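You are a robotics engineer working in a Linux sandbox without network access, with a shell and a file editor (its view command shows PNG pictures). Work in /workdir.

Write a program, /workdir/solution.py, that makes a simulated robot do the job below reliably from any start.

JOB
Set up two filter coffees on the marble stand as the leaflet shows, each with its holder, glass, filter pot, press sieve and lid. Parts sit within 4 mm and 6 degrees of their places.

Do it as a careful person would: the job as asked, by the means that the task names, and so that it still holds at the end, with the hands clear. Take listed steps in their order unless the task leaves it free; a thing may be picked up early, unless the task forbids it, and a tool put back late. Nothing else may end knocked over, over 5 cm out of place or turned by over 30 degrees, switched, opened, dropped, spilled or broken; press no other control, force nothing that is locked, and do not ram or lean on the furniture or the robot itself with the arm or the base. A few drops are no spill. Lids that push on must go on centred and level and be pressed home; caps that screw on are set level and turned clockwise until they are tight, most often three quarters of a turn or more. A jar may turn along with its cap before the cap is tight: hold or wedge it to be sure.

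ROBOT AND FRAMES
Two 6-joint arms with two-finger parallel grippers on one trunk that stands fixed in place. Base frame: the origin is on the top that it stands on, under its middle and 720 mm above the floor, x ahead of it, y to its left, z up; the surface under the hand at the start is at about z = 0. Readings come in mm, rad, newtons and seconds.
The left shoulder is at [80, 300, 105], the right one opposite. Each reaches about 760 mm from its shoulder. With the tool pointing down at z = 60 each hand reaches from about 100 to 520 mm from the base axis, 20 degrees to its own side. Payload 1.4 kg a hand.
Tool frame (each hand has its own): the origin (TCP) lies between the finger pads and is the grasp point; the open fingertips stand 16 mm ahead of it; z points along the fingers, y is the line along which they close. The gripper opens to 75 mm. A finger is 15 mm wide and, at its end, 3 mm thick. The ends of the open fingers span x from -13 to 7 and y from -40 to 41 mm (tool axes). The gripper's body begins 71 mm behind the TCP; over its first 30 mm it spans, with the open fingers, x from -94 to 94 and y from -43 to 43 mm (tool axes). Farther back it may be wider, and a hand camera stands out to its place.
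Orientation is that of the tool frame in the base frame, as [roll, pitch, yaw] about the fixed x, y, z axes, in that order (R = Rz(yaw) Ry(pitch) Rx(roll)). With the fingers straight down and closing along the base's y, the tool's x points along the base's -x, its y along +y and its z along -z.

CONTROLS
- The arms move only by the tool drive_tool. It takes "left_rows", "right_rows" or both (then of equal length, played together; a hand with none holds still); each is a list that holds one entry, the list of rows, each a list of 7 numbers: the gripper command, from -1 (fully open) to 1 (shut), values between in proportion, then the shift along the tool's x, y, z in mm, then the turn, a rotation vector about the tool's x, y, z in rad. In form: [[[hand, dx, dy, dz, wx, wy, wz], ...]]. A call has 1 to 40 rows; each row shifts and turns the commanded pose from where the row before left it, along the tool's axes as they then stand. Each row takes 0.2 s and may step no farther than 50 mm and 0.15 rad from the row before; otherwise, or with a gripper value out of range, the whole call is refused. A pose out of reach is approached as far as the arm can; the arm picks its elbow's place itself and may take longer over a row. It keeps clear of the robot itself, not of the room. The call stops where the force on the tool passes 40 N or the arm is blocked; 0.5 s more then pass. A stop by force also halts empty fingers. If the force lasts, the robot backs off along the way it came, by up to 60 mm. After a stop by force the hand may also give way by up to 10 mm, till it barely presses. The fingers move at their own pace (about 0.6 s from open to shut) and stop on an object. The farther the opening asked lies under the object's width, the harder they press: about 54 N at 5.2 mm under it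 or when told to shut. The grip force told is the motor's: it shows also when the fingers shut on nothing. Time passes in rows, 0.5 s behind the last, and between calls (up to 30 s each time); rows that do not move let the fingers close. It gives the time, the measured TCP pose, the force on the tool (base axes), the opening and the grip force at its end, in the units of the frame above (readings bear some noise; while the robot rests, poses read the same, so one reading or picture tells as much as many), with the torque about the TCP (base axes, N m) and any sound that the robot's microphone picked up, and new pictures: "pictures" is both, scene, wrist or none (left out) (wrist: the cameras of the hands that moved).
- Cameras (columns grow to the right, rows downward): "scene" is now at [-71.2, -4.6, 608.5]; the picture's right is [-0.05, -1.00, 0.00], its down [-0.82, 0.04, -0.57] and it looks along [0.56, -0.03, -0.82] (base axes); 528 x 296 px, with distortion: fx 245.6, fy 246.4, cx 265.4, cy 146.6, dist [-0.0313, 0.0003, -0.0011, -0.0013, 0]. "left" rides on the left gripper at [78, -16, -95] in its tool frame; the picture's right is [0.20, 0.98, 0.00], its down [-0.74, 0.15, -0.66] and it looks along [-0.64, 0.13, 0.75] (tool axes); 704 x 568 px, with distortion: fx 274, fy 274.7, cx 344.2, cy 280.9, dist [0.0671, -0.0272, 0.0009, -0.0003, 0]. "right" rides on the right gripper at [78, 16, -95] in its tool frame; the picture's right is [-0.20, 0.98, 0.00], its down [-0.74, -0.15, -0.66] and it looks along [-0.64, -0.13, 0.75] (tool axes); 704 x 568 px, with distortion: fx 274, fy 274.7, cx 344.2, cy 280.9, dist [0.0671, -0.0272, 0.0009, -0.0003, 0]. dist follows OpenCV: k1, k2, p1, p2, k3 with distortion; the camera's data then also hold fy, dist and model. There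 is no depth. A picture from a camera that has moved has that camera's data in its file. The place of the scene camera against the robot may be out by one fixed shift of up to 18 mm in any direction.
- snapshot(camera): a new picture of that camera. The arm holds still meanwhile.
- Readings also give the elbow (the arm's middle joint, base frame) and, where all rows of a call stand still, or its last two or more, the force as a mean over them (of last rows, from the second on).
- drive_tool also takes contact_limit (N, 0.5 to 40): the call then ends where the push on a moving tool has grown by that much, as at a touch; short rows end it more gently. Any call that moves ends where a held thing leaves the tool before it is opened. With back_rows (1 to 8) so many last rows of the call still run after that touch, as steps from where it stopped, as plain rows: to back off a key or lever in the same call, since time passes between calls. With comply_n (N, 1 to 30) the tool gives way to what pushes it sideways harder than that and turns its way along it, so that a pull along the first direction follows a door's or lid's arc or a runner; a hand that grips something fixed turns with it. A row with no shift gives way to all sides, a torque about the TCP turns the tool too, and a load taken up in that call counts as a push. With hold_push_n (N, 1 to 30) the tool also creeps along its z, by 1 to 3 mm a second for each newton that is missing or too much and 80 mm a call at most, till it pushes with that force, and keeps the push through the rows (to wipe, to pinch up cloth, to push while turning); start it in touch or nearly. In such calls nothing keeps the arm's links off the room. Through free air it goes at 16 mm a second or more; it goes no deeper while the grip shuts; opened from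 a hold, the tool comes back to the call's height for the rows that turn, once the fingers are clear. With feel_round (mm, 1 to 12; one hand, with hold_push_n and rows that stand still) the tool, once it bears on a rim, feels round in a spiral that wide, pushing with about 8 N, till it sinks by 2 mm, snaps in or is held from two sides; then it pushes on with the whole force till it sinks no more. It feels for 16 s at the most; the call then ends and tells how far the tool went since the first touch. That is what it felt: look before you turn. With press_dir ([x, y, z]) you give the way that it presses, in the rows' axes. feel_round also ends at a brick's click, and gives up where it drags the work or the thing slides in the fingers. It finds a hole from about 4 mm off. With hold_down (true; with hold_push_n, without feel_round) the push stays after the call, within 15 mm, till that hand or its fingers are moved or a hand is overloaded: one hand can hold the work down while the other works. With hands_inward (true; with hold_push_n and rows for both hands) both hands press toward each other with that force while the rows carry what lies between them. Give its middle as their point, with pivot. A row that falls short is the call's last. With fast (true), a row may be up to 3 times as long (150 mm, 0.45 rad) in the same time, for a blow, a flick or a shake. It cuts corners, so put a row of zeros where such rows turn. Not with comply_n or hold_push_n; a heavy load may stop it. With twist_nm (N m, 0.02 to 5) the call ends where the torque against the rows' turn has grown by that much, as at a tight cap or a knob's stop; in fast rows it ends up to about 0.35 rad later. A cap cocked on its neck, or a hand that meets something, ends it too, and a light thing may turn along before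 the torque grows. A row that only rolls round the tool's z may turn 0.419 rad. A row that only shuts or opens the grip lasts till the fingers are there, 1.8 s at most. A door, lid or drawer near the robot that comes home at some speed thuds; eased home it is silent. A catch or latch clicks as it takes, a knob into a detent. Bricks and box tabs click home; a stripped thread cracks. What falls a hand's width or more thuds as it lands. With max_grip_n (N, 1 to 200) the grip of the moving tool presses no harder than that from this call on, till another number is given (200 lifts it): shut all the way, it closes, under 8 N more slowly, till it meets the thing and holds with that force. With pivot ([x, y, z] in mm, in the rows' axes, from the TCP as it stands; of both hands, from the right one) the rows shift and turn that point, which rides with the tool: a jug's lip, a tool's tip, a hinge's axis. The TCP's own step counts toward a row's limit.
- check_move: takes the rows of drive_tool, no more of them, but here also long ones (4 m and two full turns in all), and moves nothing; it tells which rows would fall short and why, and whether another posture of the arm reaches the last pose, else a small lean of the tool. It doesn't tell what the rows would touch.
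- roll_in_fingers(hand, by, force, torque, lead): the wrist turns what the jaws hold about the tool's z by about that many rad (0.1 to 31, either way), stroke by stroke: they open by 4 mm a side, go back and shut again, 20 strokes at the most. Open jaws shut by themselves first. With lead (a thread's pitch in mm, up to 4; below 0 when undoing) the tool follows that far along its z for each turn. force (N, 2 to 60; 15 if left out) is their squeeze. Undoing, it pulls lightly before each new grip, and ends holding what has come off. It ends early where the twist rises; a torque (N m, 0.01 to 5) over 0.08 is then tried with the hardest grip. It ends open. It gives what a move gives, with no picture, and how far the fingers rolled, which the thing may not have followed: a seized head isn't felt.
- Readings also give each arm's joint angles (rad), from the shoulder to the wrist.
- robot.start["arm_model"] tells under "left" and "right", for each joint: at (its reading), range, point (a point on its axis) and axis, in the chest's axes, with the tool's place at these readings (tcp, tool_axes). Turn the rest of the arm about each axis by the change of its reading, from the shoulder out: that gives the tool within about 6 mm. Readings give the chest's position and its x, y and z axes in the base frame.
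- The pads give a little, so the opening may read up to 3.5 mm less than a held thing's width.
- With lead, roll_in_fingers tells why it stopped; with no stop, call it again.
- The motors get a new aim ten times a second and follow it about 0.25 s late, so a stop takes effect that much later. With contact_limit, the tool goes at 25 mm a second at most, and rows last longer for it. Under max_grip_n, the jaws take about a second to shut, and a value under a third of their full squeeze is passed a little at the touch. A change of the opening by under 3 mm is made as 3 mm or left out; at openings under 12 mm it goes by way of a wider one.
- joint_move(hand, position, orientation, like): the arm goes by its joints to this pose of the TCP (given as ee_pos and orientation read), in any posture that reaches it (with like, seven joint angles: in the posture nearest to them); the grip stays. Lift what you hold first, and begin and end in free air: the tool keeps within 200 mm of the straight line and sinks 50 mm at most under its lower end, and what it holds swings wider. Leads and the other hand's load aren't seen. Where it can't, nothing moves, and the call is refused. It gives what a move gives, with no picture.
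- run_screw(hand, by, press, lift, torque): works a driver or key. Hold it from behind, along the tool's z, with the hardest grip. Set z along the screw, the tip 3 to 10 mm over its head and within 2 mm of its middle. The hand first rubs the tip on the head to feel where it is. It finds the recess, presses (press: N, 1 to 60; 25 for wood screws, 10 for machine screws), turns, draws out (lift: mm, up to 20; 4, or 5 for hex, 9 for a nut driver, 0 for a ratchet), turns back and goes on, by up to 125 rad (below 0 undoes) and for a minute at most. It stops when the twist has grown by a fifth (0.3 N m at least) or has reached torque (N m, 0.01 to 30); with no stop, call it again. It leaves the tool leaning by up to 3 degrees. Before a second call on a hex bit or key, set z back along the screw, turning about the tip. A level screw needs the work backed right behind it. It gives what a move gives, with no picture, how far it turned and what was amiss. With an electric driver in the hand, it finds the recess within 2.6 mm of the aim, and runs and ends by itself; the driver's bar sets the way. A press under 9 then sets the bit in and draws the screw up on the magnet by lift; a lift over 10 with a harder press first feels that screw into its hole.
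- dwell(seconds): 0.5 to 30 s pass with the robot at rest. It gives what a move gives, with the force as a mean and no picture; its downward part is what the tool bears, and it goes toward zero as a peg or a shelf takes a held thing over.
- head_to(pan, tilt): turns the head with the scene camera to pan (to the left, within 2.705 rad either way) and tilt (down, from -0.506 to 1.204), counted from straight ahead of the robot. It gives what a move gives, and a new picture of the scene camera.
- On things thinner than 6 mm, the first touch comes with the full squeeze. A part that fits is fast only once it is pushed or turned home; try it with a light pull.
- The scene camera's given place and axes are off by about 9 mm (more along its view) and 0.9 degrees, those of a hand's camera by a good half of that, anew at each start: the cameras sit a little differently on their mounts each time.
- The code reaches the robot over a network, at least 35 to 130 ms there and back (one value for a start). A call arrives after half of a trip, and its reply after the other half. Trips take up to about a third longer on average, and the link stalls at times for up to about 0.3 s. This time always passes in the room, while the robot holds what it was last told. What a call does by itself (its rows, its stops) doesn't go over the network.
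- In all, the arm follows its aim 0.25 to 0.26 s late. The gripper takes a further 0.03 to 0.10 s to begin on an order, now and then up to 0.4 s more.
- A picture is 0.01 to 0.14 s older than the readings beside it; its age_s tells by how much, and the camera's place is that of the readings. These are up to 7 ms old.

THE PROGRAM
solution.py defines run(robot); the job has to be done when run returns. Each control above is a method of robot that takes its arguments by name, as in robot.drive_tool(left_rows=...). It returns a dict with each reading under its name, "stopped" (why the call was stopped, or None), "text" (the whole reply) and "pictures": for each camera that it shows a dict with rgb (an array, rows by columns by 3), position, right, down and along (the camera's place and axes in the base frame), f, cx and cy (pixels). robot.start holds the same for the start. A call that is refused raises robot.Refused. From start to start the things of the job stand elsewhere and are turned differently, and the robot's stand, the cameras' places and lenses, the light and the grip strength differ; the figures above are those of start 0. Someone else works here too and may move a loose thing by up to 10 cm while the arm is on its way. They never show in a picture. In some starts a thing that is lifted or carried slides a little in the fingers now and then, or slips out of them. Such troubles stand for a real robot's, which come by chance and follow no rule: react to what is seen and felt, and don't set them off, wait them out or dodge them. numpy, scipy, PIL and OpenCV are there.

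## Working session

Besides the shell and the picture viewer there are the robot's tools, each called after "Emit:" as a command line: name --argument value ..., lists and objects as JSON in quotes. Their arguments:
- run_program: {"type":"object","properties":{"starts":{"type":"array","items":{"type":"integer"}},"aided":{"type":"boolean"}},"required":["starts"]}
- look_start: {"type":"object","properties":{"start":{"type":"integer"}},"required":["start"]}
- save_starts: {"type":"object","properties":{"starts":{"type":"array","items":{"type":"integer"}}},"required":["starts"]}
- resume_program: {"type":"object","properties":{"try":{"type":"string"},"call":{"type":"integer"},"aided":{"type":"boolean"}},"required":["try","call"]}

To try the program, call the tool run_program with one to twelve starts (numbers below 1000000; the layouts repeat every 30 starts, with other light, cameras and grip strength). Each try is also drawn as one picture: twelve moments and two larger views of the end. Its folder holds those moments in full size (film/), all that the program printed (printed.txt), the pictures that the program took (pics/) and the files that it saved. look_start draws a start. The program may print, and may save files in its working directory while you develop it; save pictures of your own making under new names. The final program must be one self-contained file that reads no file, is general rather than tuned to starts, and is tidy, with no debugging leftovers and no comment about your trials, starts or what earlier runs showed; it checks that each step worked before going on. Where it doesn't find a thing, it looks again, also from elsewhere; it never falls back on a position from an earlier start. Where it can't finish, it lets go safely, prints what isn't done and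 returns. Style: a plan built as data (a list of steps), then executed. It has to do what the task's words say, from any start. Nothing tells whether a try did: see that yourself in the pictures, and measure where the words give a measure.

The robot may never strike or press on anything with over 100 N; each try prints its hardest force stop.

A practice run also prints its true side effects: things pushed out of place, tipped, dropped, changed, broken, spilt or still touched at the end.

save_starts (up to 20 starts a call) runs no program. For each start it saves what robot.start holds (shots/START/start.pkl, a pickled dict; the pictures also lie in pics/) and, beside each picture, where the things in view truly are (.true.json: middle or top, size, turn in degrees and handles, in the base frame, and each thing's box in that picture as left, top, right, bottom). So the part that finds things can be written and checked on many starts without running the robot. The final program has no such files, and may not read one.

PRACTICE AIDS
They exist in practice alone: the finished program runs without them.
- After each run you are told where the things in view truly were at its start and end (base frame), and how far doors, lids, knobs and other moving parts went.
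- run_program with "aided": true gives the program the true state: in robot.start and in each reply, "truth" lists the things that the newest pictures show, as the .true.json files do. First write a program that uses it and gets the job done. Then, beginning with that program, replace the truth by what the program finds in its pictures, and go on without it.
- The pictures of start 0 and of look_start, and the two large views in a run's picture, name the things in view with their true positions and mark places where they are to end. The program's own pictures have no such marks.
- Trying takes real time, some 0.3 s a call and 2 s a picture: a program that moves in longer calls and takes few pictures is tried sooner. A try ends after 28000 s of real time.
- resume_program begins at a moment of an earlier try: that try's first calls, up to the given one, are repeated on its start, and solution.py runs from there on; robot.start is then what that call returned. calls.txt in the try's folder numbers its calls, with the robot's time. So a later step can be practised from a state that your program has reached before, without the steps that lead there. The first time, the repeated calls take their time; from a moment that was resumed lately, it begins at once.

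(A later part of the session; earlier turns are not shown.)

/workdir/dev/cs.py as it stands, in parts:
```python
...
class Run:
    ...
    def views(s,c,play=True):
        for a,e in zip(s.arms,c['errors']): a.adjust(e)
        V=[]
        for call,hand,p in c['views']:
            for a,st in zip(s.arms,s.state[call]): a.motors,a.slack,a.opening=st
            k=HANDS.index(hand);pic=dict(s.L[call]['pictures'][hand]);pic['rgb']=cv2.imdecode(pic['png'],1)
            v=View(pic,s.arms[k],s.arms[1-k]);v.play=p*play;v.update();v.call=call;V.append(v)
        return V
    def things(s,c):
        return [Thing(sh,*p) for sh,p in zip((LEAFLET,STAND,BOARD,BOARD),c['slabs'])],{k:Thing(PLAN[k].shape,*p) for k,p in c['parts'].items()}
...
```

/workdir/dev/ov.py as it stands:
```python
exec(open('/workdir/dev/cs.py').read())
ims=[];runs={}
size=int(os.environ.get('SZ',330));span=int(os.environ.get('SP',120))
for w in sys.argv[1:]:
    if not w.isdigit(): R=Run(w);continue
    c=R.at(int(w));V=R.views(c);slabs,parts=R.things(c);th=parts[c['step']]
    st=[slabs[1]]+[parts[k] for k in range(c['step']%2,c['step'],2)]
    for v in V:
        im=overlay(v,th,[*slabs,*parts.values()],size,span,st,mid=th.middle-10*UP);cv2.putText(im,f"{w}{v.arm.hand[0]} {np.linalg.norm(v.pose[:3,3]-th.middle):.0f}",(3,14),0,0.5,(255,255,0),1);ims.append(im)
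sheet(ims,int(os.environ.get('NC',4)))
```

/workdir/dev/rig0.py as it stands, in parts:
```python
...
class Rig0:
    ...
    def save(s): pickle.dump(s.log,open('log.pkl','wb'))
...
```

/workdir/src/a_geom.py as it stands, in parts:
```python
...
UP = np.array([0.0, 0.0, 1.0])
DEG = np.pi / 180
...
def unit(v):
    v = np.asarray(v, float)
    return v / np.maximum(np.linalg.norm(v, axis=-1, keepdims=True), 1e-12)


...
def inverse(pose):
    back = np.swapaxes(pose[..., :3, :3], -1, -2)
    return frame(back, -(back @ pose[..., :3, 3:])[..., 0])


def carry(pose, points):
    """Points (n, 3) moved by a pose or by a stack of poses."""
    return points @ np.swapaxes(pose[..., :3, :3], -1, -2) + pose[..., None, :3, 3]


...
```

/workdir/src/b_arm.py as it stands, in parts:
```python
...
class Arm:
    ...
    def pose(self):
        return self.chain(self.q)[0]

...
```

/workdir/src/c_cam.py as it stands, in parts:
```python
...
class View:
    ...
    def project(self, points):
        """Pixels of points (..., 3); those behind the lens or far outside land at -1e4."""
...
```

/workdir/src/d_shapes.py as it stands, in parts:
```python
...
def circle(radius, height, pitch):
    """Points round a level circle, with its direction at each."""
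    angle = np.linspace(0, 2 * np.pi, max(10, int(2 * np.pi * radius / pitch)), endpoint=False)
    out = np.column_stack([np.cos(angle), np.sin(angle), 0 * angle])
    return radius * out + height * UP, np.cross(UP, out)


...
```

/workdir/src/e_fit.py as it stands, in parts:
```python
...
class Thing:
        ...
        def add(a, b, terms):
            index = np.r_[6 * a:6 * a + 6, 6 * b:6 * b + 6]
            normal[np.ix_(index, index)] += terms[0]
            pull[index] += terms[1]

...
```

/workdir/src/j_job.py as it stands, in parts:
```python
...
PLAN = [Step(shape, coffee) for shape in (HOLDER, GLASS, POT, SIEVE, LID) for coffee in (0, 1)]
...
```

```bash
cd /workdir && cat dev/vw.py dev/t20.py dev/t21.py dev/set0 dev/set1; SZ=600 SP=130 NC=2 python dev/ov.py 012_start1 57 220
```

```text
exec(open('/workdir/dev/lib.py').read())
from PIL import Image
def virtual(v,target,size=600,span=260,up=UP):
    c=v.pose[:3,3];z=unit(target-c);x=unit(np.cross(z,up));y=np.cross(z,x)
    g=(np.arange(size)-size/2)*span/size
    P=target+g[None,:,None]*x+g[:,None,None]*y
    uv=v.project(P).astype(np.float32)
    im=cv2.remap(v.rgb,uv[...,0],uv[...,1],cv2.INTER_CUBIC)
    def pr(X):
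        d=X-c;s=np.linalg.norm(target-c)/(d@z);return np.stack([d@x*s,d@y*s],-1)*size/span+size/2
    return im,pr
def sheet(ims,cols,name='v/a.png'):
    ims=list(ims)+[np.zeros_like(ims[0])]*(-len(ims)%cols)
    Image.fromarray(np.vstack([np.hstack(ims[i:i+cols]) for i in range(0,len(ims),cols)])).save('/workdir/'+name)
NAMES={'glass holder':HOLDER,'coffee glass':GLASS,'filter pot':POT,'press sieve':SIEVE,'filter lid':LID,'marble stand':STAND}
def truths(L):
    out={}
    for d in L:
        for o in d.get('truth') or []: out.setdefault((o['name'],tuple(np.round(np.array(o['centre'])/6))),o)
    return list(out.values())
def overlay(v,th,others=(),size=400,span=110,extra=(),up=UP,mid=None):
    im,pr=virtual(v,th.middle if mid is None else mid,size,span,up)
    for t in (th,*extra):
        P=visible_edges(v,t.shape,t.pose,[o for o in others if o is not t],3)[0]
        for u in pr(carry(t.pose,P)): cv2.circle(im,tuple(np.round(u*4).astype(int)),3,(255,0,60) if t is th else (0,255,0),-1,cv2.LINE_AA,2)
    return im
def surveyed(name,n=24,verbose=False):
    L=load(name);arms=[Arm(h,L[0]) for h in HANDS];V=views_of(L,arms,False)[:n]
    f=f'/workdir/runs/{name}/cal.pkl'
    if not os.path.exists(f):
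        for a in arms: a.adjust(ARM_USUAL)
        for v in V: v.update()
        t=t1=time.time();P=calibrate(V,arms);t2=time.time()
        slabs=find_slabs(V);t3=time.time()
        align(V,np.geomspace(4,0.9,10),slabs[1:],[LYING_FLAT]*3,P,arms)
        pickle.dump(([a.errors for a in arms],[v.play for v in V],[(s.pose,s.score) for s in slabs]),open(f,'wb'))
    e,pl,sl=pickle.load(open(f,'rb'))
    for a,x in zip(arms,e): a.adjust(x)
    for v,p in zip(V,pl): v.play=p;v.update()
    return L,arms,V,[Thing(s,*p) for s,p in zip((LEAFLET,STAND,BOARD,BOARD),sl)]
def gauge(L,slabs):
    T=truths(L);X=np.array([s.pose[:2,3] for s in slabs[1:]])
    C=np.array([o['centre'][:2] for o in T if 'board' in o['name'] or 'stand' in o['name']]);Y=np.array([C[np.linalg.norm(C-x,axis=1).argmin()] for x in X])
    a,b=(X-X.mean(0))@[1,1j],(Y-Y.mean(0))@[1,1j];ang=np.angle(np.sum(b*a.conj()));R=spin(2,ang)
    return frame(R,np.r_[Y.mean(0),0]-R@np.r_[X.mean(0),0])
SETS=['008_start0']+[f'009_start{i}' for i in (1,4,5,6,9,13,15,19)]
exec(open('/workdir/dev/ev.py').read())
out=[]
for n in sys.argv[2:]:
    R=Run(n);rng=np.random.default_rng(0)
    for c in cases(R):
        slabs,parts=R.things(c);k=c['step'];old=error(R,c,parts[k],[slabs[1]]+[parts[j] for j in range(k%2,min(k,6),2)])
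        part,bases,V,_=redo(R,c,rng);new=error(R,c,part,bases)
        out.append(dict(run=n,call=c['call'],kind=c['kind'],k=k,old=old,new=new,score=part.score,base=[b.score for b in bases],pose=part.pose,bases=[b.pose for b in bases],plays=[v.play for v in V]))
pickle.dump(out,open(f'/tmp/ev{sys.argv[1]}.pkl','wb'))
import pickle,numpy as np
np.set_printoptions(precision=1,suppress=True,linewidth=200)
O=sum([pickle.load(open(f'/tmp/ev{i}.pkl','rb')) for i in (0,1)],[])
for s,name in enumerate('holder glass pot sieve lid'.split()):
    for kind in ('gauge','placed'):
        A=[o for o in O if o['k']//2==s and o['kind']==kind];o=[o for o in A if o['new'] is not None and o['old'] is not None]
        if not o: continue
        a,b=np.array([x['old'] for x in o]),np.array([x['new'] for x in o]);la,lb=np.hypot(*a.T[:2]),np.hypot(*b.T[:2]);w=o[lb.argmax()]
        print(f"{name:6}{kind:7}{len(o):3} old {np.sqrt((la**2).mean()):.2f} max {la.max():.1f} | new {np.sqrt((lb**2).mean()):.2f} max {lb.max():.1f} ({w['run'][4:]}:{w['call']}) z,tilt,yaw mean {b.mean(0)[2:]} sd {b.std(0)[2:]} score {min(x['score'] for x in A):.2f}/{np.mean([x['score'] for x in A]):.2f} base {min(x['base'][-1] for x in A):.2f}")
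012_start1 012_start9
012_start4 012_start0
```

View /workdir/v/a.png

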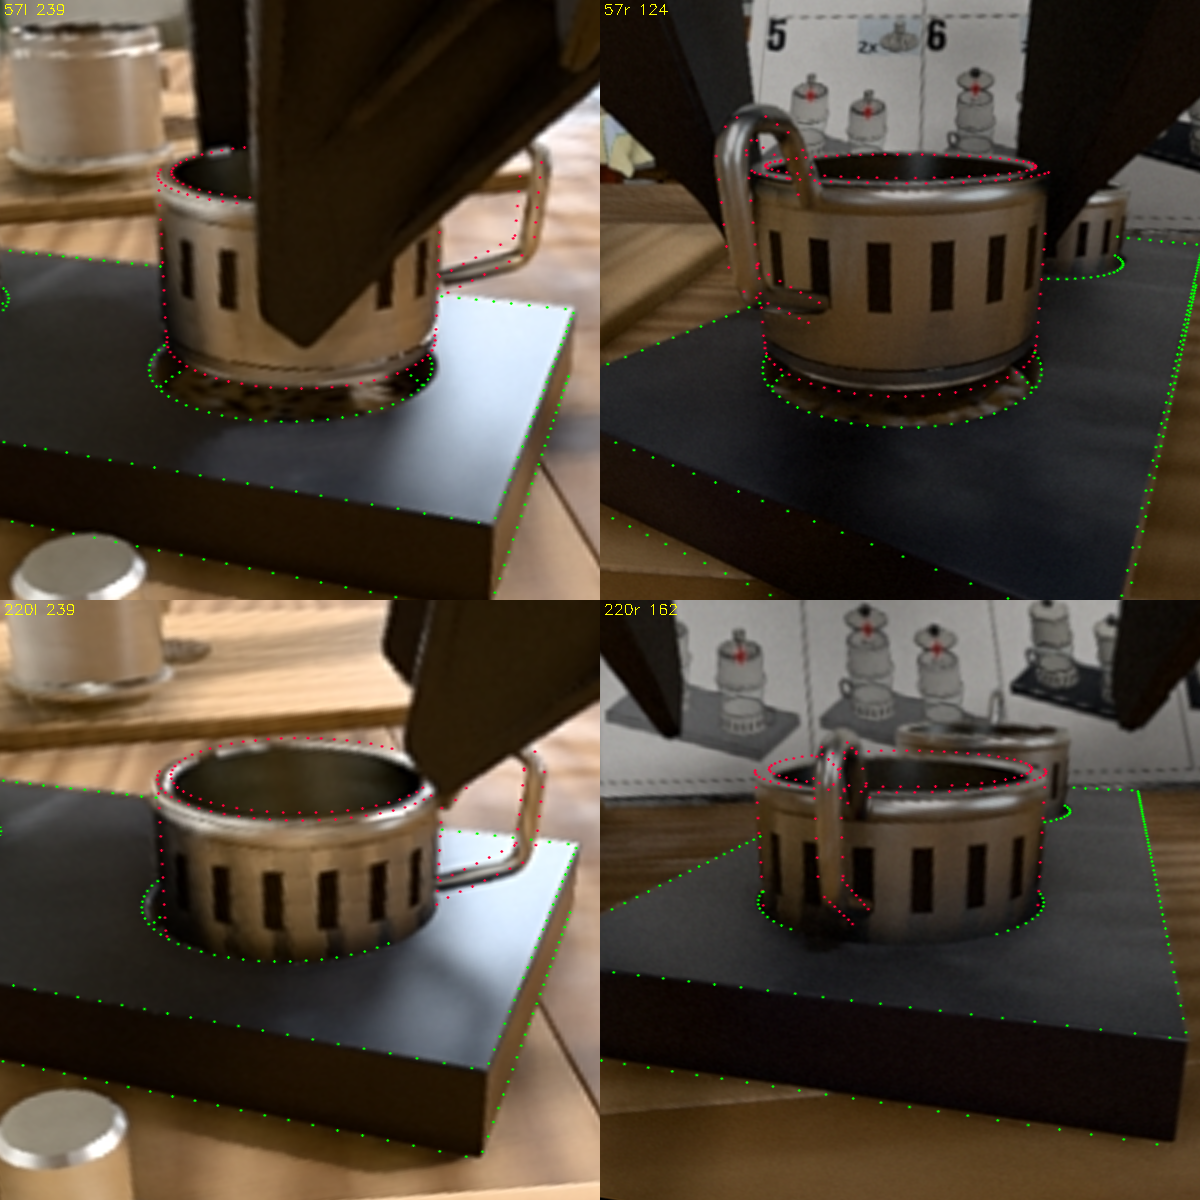

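```bash
cd /workdir && cat dev/ev.py dev/t22.py dev/t23.py dev/lib.py
```

```text
exec(open('/workdir/dev/cs.py').read())
def nominal(slabs,k):
    x=STAND.sockets[k%2];z=SOCKET_FLOOR;sh=PLAN[k].shape
    while sh is not HOLDER: z+=HANDLING[sh].seat;sh=HANDLING[sh].base
    return slabs[1].pose@frame(spin(2,np.pi*(x<0)),(x,0,z))
def redo(R,c,rng,noise=1):
    V=R.views(c,False);slabs,parts=R.things(c);k=c['step'];th=parts.pop(k)
    s=slabs[1];s.pose=frame(spin(2,np.arctan2(s.pose[1,0],s.pose[0,0])),s.pose[:3,3]*(1,1,0))
    bases=[s]+[parts[j] for j in range(k%2,min(k,6),2)]
    for j in c['done']:
        if j in parts:
            p=parts[j].pose;parts[j].pose=frame(swing(p[:3,2],UP)@p[:3,:3],[*p[:2,3],nominal(slabs,j)[2,3]])
    if c['kind']=='gauge':
        tool=[t for t,l in zip(c['tools'],c['loads']) if l is not None][0];give=leeway_in_hand(th,tool)
    else:
        p=th.pose;th.pose=frame(swing(p[:3,2],UP)@p[:3,:3],[*p[:2,3],nominal(slabs,k)[2,3]]);give=RESTING
    th=Thing(th.shape,nudged(th.pose,give@rng.normal(size=6)*0.5*noise))
    part=measure(th,give,bases,V,[*slabs,*parts.values()])
    return part,bases,V,[*slabs,*parts.values()]
def error(R,c,part,bases):
    a,b=R.truth(c,part),R.truth(c,bases[-1])
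    if not a or not b or np.linalg.norm(a['centre']-part.middle)>30 or np.linalg.norm(b['centre']-bases[-1].middle)>30: return None
    st=R.truth(c,bases[0]);g=wrap(2*(st['yaw']*DEG-np.arctan2(*bases[0].pose[1::-1,0])))/2 if st else 0
    e=spin(2,g)@(centre(part)-centre(bases[-1]))-(np.array(a['centre'])-b['centre'])
    return np.r_[e,part.tilt/DEG-a['tilt'],wrap(np.arctan2(*part.pose[1::-1,0])+g-a['yaw']*DEG)/DEG if part.shape.wire else 0]
def cases(R):
    for c in R.C:
        if c['kind'] in('gauge','placed'):
            slabs,parts=R.things(c)
            if np.linalg.norm((parts[c['step']].pose-nominal(slabs,c['step']))[:2,3])<12: yield c
exec(open('/workdir/dev/ev.py').read())
O=sum([pickle.load(open(f'/tmp/ev{i}.pkl','rb')) for i in (0,1)],[]);runs={};H={}
ang=np.arange(0,360,5)*DEG;out=np.column_stack([np.cos(ang),np.sin(ang),0*ang])
def acc(v,th,others):
    sh=th.shape;eye=carry(inverse(th.pose),v.pose[:3,3][None])[0]
    if np.linalg.norm(eye)>260: return
    r,z=np.meshgrid(np.arange(0.5,36,0.3),np.arange(-3,sh.height+3,0.3))
    P=r[...,None,None]*out+z[...,None,None]*UP;W=carry(th.pose,P.reshape(-1,3))
    px,n=edge_normals(v,W,np.tile(np.cross(UP,out)@th.pose[:3,:3].T,(r.size,1)))
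    c=saturate(contrast_across(sample(v.tensor,px.reshape(r.size,-1,2)),n.reshape(r.size,-1,2)),0.08).reshape(P.shape[:-1])
    Q=P[::3,::3].reshape(-1,3);Wq=carry(th.pose,Q);vis=v.shows(Wq)
    if not sh.clear: vis&=~sh.hides(eye,Q+2.5*unit(eye-Q))
    for o in others: b=inverse(o.pose);vis&=~o.shape.hides(carry(b,v.pose[:3,3][None])[0],carry(b,Wq))
    vis=vis.reshape(P[::3,::3].shape[:-1]).repeat(3,0).repeat(3,1)[:r.shape[0],:r.shape[1]]
    h=H.setdefault(sh.name,[0,0,0]);h[0]=h[0]+(c*vis).sum(-1);h[1]=h[1]+vis.sum(-1);h[2]+=1
cnt={}
for o in O[int(sys.argv[1])::2]:
    R=runs.get(o['run']) or runs.setdefault(o['run'],Run(o['run']));c=R.at(o['call']);V=R.views(c,False)
    for v,p in zip(V,o['plays']): v.play=p;v.update()
    k=o['k'];T=[Thing(s,p) for s,p in zip((STAND,HOLDER,GLASS,POT),o['bases'])]+[Thing(PLAN[k].shape,o['pose'])]
    for t in T[1:][-2:]:
        if t is T[-1] or cnt.get((t.shape.name,k//2),0)<3:
            cnt[t.shape.name,k//2]=cnt.get((t.shape.name,k//2),0)+1
            if cnt[t.shape.name,k//2]<9:
                for v in V: acc(v,t,[u for u in T if u is not t])
pickle.dump(H,open(f'/tmp/h{sys.argv[1]}.pkl','wb'))
exec(open('/workdir/dev/vw.py').read())
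H=[pickle.load(open(f'/tmp/h{i}.pkl','rb')) for i in (0,1)];ims=[]
for sh in PARTS:
    m=sum(h[sh.name][0] for h in H)/(sum(h[sh.name][1] for h in H)+60)
    im=cv2.applyColorMap(np.uint8(np.clip(m/0.6,0,1)*255),cv2.COLORMAP_INFERNO)[::-1,:,::-1];im=np.ascontiguousarray(cv2.resize(im,None,fx=3,fy=3,interpolation=cv2.INTER_LINEAR))
    def px(r,z): return int((r-0.35)*10),int(im.shape[0]-(z+3.15)*10)
    for r,z,*w in sh.rings: cv2.circle(im,px(r,z),4,(0,255,255),1)
    pk=(m==ndimage.maximum_filter(m,5))&(m>0.24)
    print(sh.name,[(round(0.5+0.3*j,1),round(-3+0.3*i,1),round(m[i,j],2)) for i,j in np.argwhere(pk).tolist() for m in [m.astype(object)]])
    ims.append(np.vstack([np.zeros((870-im.shape[0],)+im.shape[1:],np.uint8),im]))
Image.fromarray(np.hstack([ims[0],ims[1],ims[2],np.vstack([ims[3][-435:],ims[4][-435:]])])).save('v/a.png')
import glob,pickle,time,sys,json,os
import numpy as np
np.set_printoptions(precision=2,suppress=True,linewidth=200)
for _f in sorted(glob.glob('/workdir/src/[a-y]_*.py')): exec(compile(open(_f).read(),_f,'exec'))
def load(name):
    f=open((glob.glob(f'/workdir/runs/{name}/log.pkl') or sorted(glob.glob(f'/workdir/runs/{name}*/log.pkl')))[-1],'rb');L=[]
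    try:
        while True: L.append(pickle.load(f))
    except EOFError: pass
    if isinstance(L[0],list): L=L[0]
    for d in L:
        for p in d.get('pictures',{}).values():
            if 'png' in p: p['rgb']=cv2.imdecode(p.pop('png'),1)
    return L
def views_of(L,arms,start=True):
    V=[]
    for i,d in enumerate(L):
        if 'left_ee_pos' not in d: continue
        for a in arms: a.note(d)
        if i==0 and not start: continue
        for c,p in d['pictures'].items():
            if c!='scene': k=HANDS.index(c);V.append(View(p,arms[k],arms[1-k]));V[-1].i=i
    return V
SC=np.array([1,1,1,1/DEG,1/DEG,1/DEG])
def say(*a,level=1): print(*a)
def case(*a): pass
```

```bash
cd /workdir && cat > dev/t24.py <<'EOF'
exec(open('/workdir/dev/ev.py').read())
# closest low views of a part, drawn in the plane through its axis
names=sys.argv[1].split(',');N=int(sys.argv[2]);cand={n:[] for n in names}
for n in ('012_start1','012_start4','012_start0','012_start9'):
    R=Run(n)
    for c in R.C:
        if c['kind'] not in('gauge','sight') or PLAN[c['step']].shape.name not in names: continue
        th=R.things(c)[1][c['step']]
        for i,v in enumerate(R.views(c)):
            e=carry(inverse(th.pose),v.pose[:3,3][None])[0]-th.shape.height/2*UP;d=np.linalg.norm(e)
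            cand[th.shape.name].append((d+1.2*abs(np.arcsin(e[2]/d))/DEG-0.3*v.rgb.mean()*0,n,c['call'],v,th,np.arcsin(e[2]/d)/DEG,d))
ims=[]
for n in names:
    seen=set();k=0
    for _,run,call,v,th,el,d in sorted(cand[n],key=lambda x:x[0]):
        if run in seen: continue
        seen.add(run);e=carry(inverse(th.pose),v.pose[:3,3][None])[0];x=unit(np.cross(UP,e))
        s=8;g=np.arange(-37*s,37*s)/s;h=np.arange((th.shape.height+8)*s,-12*s,-1)/s
        uv=v.project(carry(th.pose,(g[None,:,None]*x+h[:,None,None]*UP).reshape(-1,3))).reshape(len(h),-1,2).astype(np.float32)
        im=cv2.remap(v.rgb,uv[...,0],uv[...,1],cv2.INTER_CUBIC);im=np.uint8(255*(im/255.)**0.7)
        for r in range(-35,36,5):
            for z in range(-10,int(th.shape.height)+8,5): cv2.circle(im,(int((r+37)*s),int((th.shape.height+8-z)*s)),1+(z==0 or r==0),(0,255,255),-1)
        cv2.putText(im,f"{run[4:]}:{call} el {el:.0f} d {d:.0f}",(3,14),0,0.5,(255,255,0),1);ims.append(im);k+=1
        if k==N: break
Image.fromarray(np.vstack([np.hstack(ims[i:i+N]) for i in range(0,len(ims),N)])).save('v/a.png')
EOF
python dev/t24.py holder,pot 2
```

```text
(no output)
```

View /workdir/v/a.png

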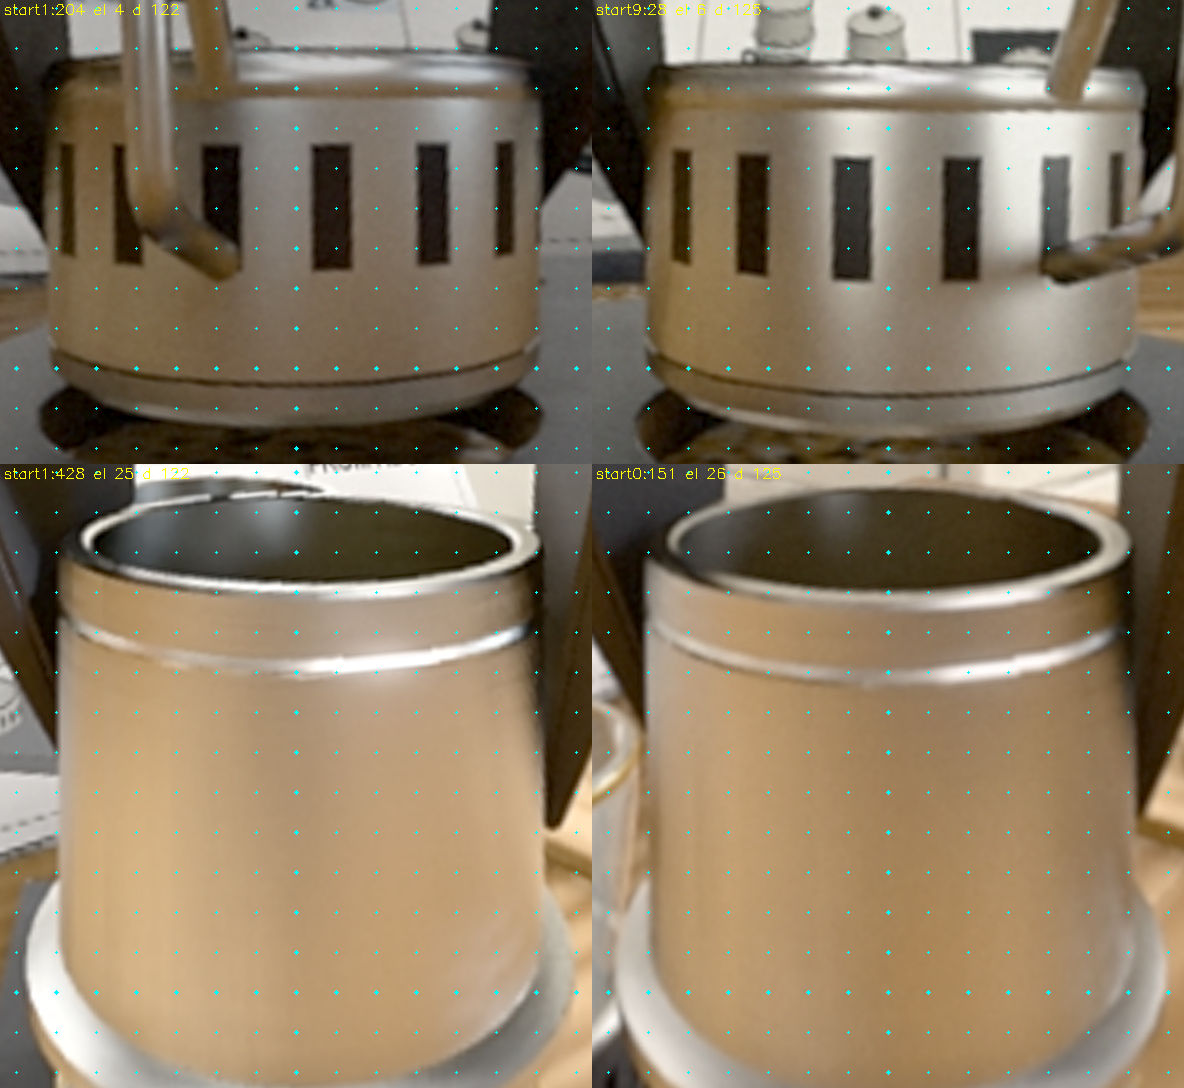

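```bash
cd /workdir && python dev/t24.py sieve,lid,glass 2 && python - <<'EOF'
exec(open('/workdir/dev/cs.py').read())
R=Run('012_start1')
seen=set()
for d in R.L[:30]:
    for o in d.get('truth') or []:
        if o['name'] not in seen: seen.add(o['name']);print({k:v for k,v in o.items() if k not in('box',)})
EOF
```

```text
{'name': 'marble stand', 'centre': [363.0, 88.0, 9.0], 'size': [220.0, 110.0, 17.0], 'yaw': -24.0, 'tilt': 0, 'foot_top_z': [0.0, 17.0]}
{'name': 'coffee glass', 'centre': [417.0, 409.0, 50.0], 'size': [58.0, 58.0, 80.0], 'yaw': -51.0, 'tilt': 0, 'foot_top_z': [10.0, 90.0]}
{'name': 'filter pot', 'centre': [308.0, 463.0, 34.0], 'size': [65.0, 65.0, 58.0], 'yaw': 10.0, 'tilt': 17, 'foot_top_z': [-4.0, 72.0]}
{'name': 'press sieve', 'centre': [344.0, 232.0, 27.0], 'size': [49.0, 49.0, 34.0], 'yaw': 6.0, 'tilt': 0, 'foot_top_z': [10.0, 44.0]}
{'name': 'filter lid', 'centre': [183.0, 264.0, 16.0], 'size': [60.0, 60.0, 32.0], 'yaw': 100.0, 'tilt': 0, 'foot_top_z': [0.0, 32.0]}
{'name': 'glass holder', 'centre': [281.0, -271.0, 34.0], 'size': [79.0, 59.0, 48.0], 'yaw': 122.0, 'tilt': 0, 'foot_top_z': [10.0, 58.0]}
{'name': 'left filter coffee parts board', 'centre': [354.0, 324.0, 5.0], 'size': [240.0, 280.0, 10.0], 'yaw': -88.0, 'tilt': 0, 'foot_top_z': [0.0, 10.0]}
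{'name': 'right filter coffee parts board', 'centre': [351.0, -201.0, 5.0], 'size': [240.0, 280.0, 10.0], 'yaw': -81.0, 'tilt': 0, 'foot_top_z': [0.0, 10.0]}
{'name': 'filter coffee leaflet', 'centre': [624.0, 19.0, 133.0], 'size': [420.0, 193.0, 265.0], 'yaw': -89.0, 'tilt': 0, 'foot_top_z': [0.0, 265.0]}
```

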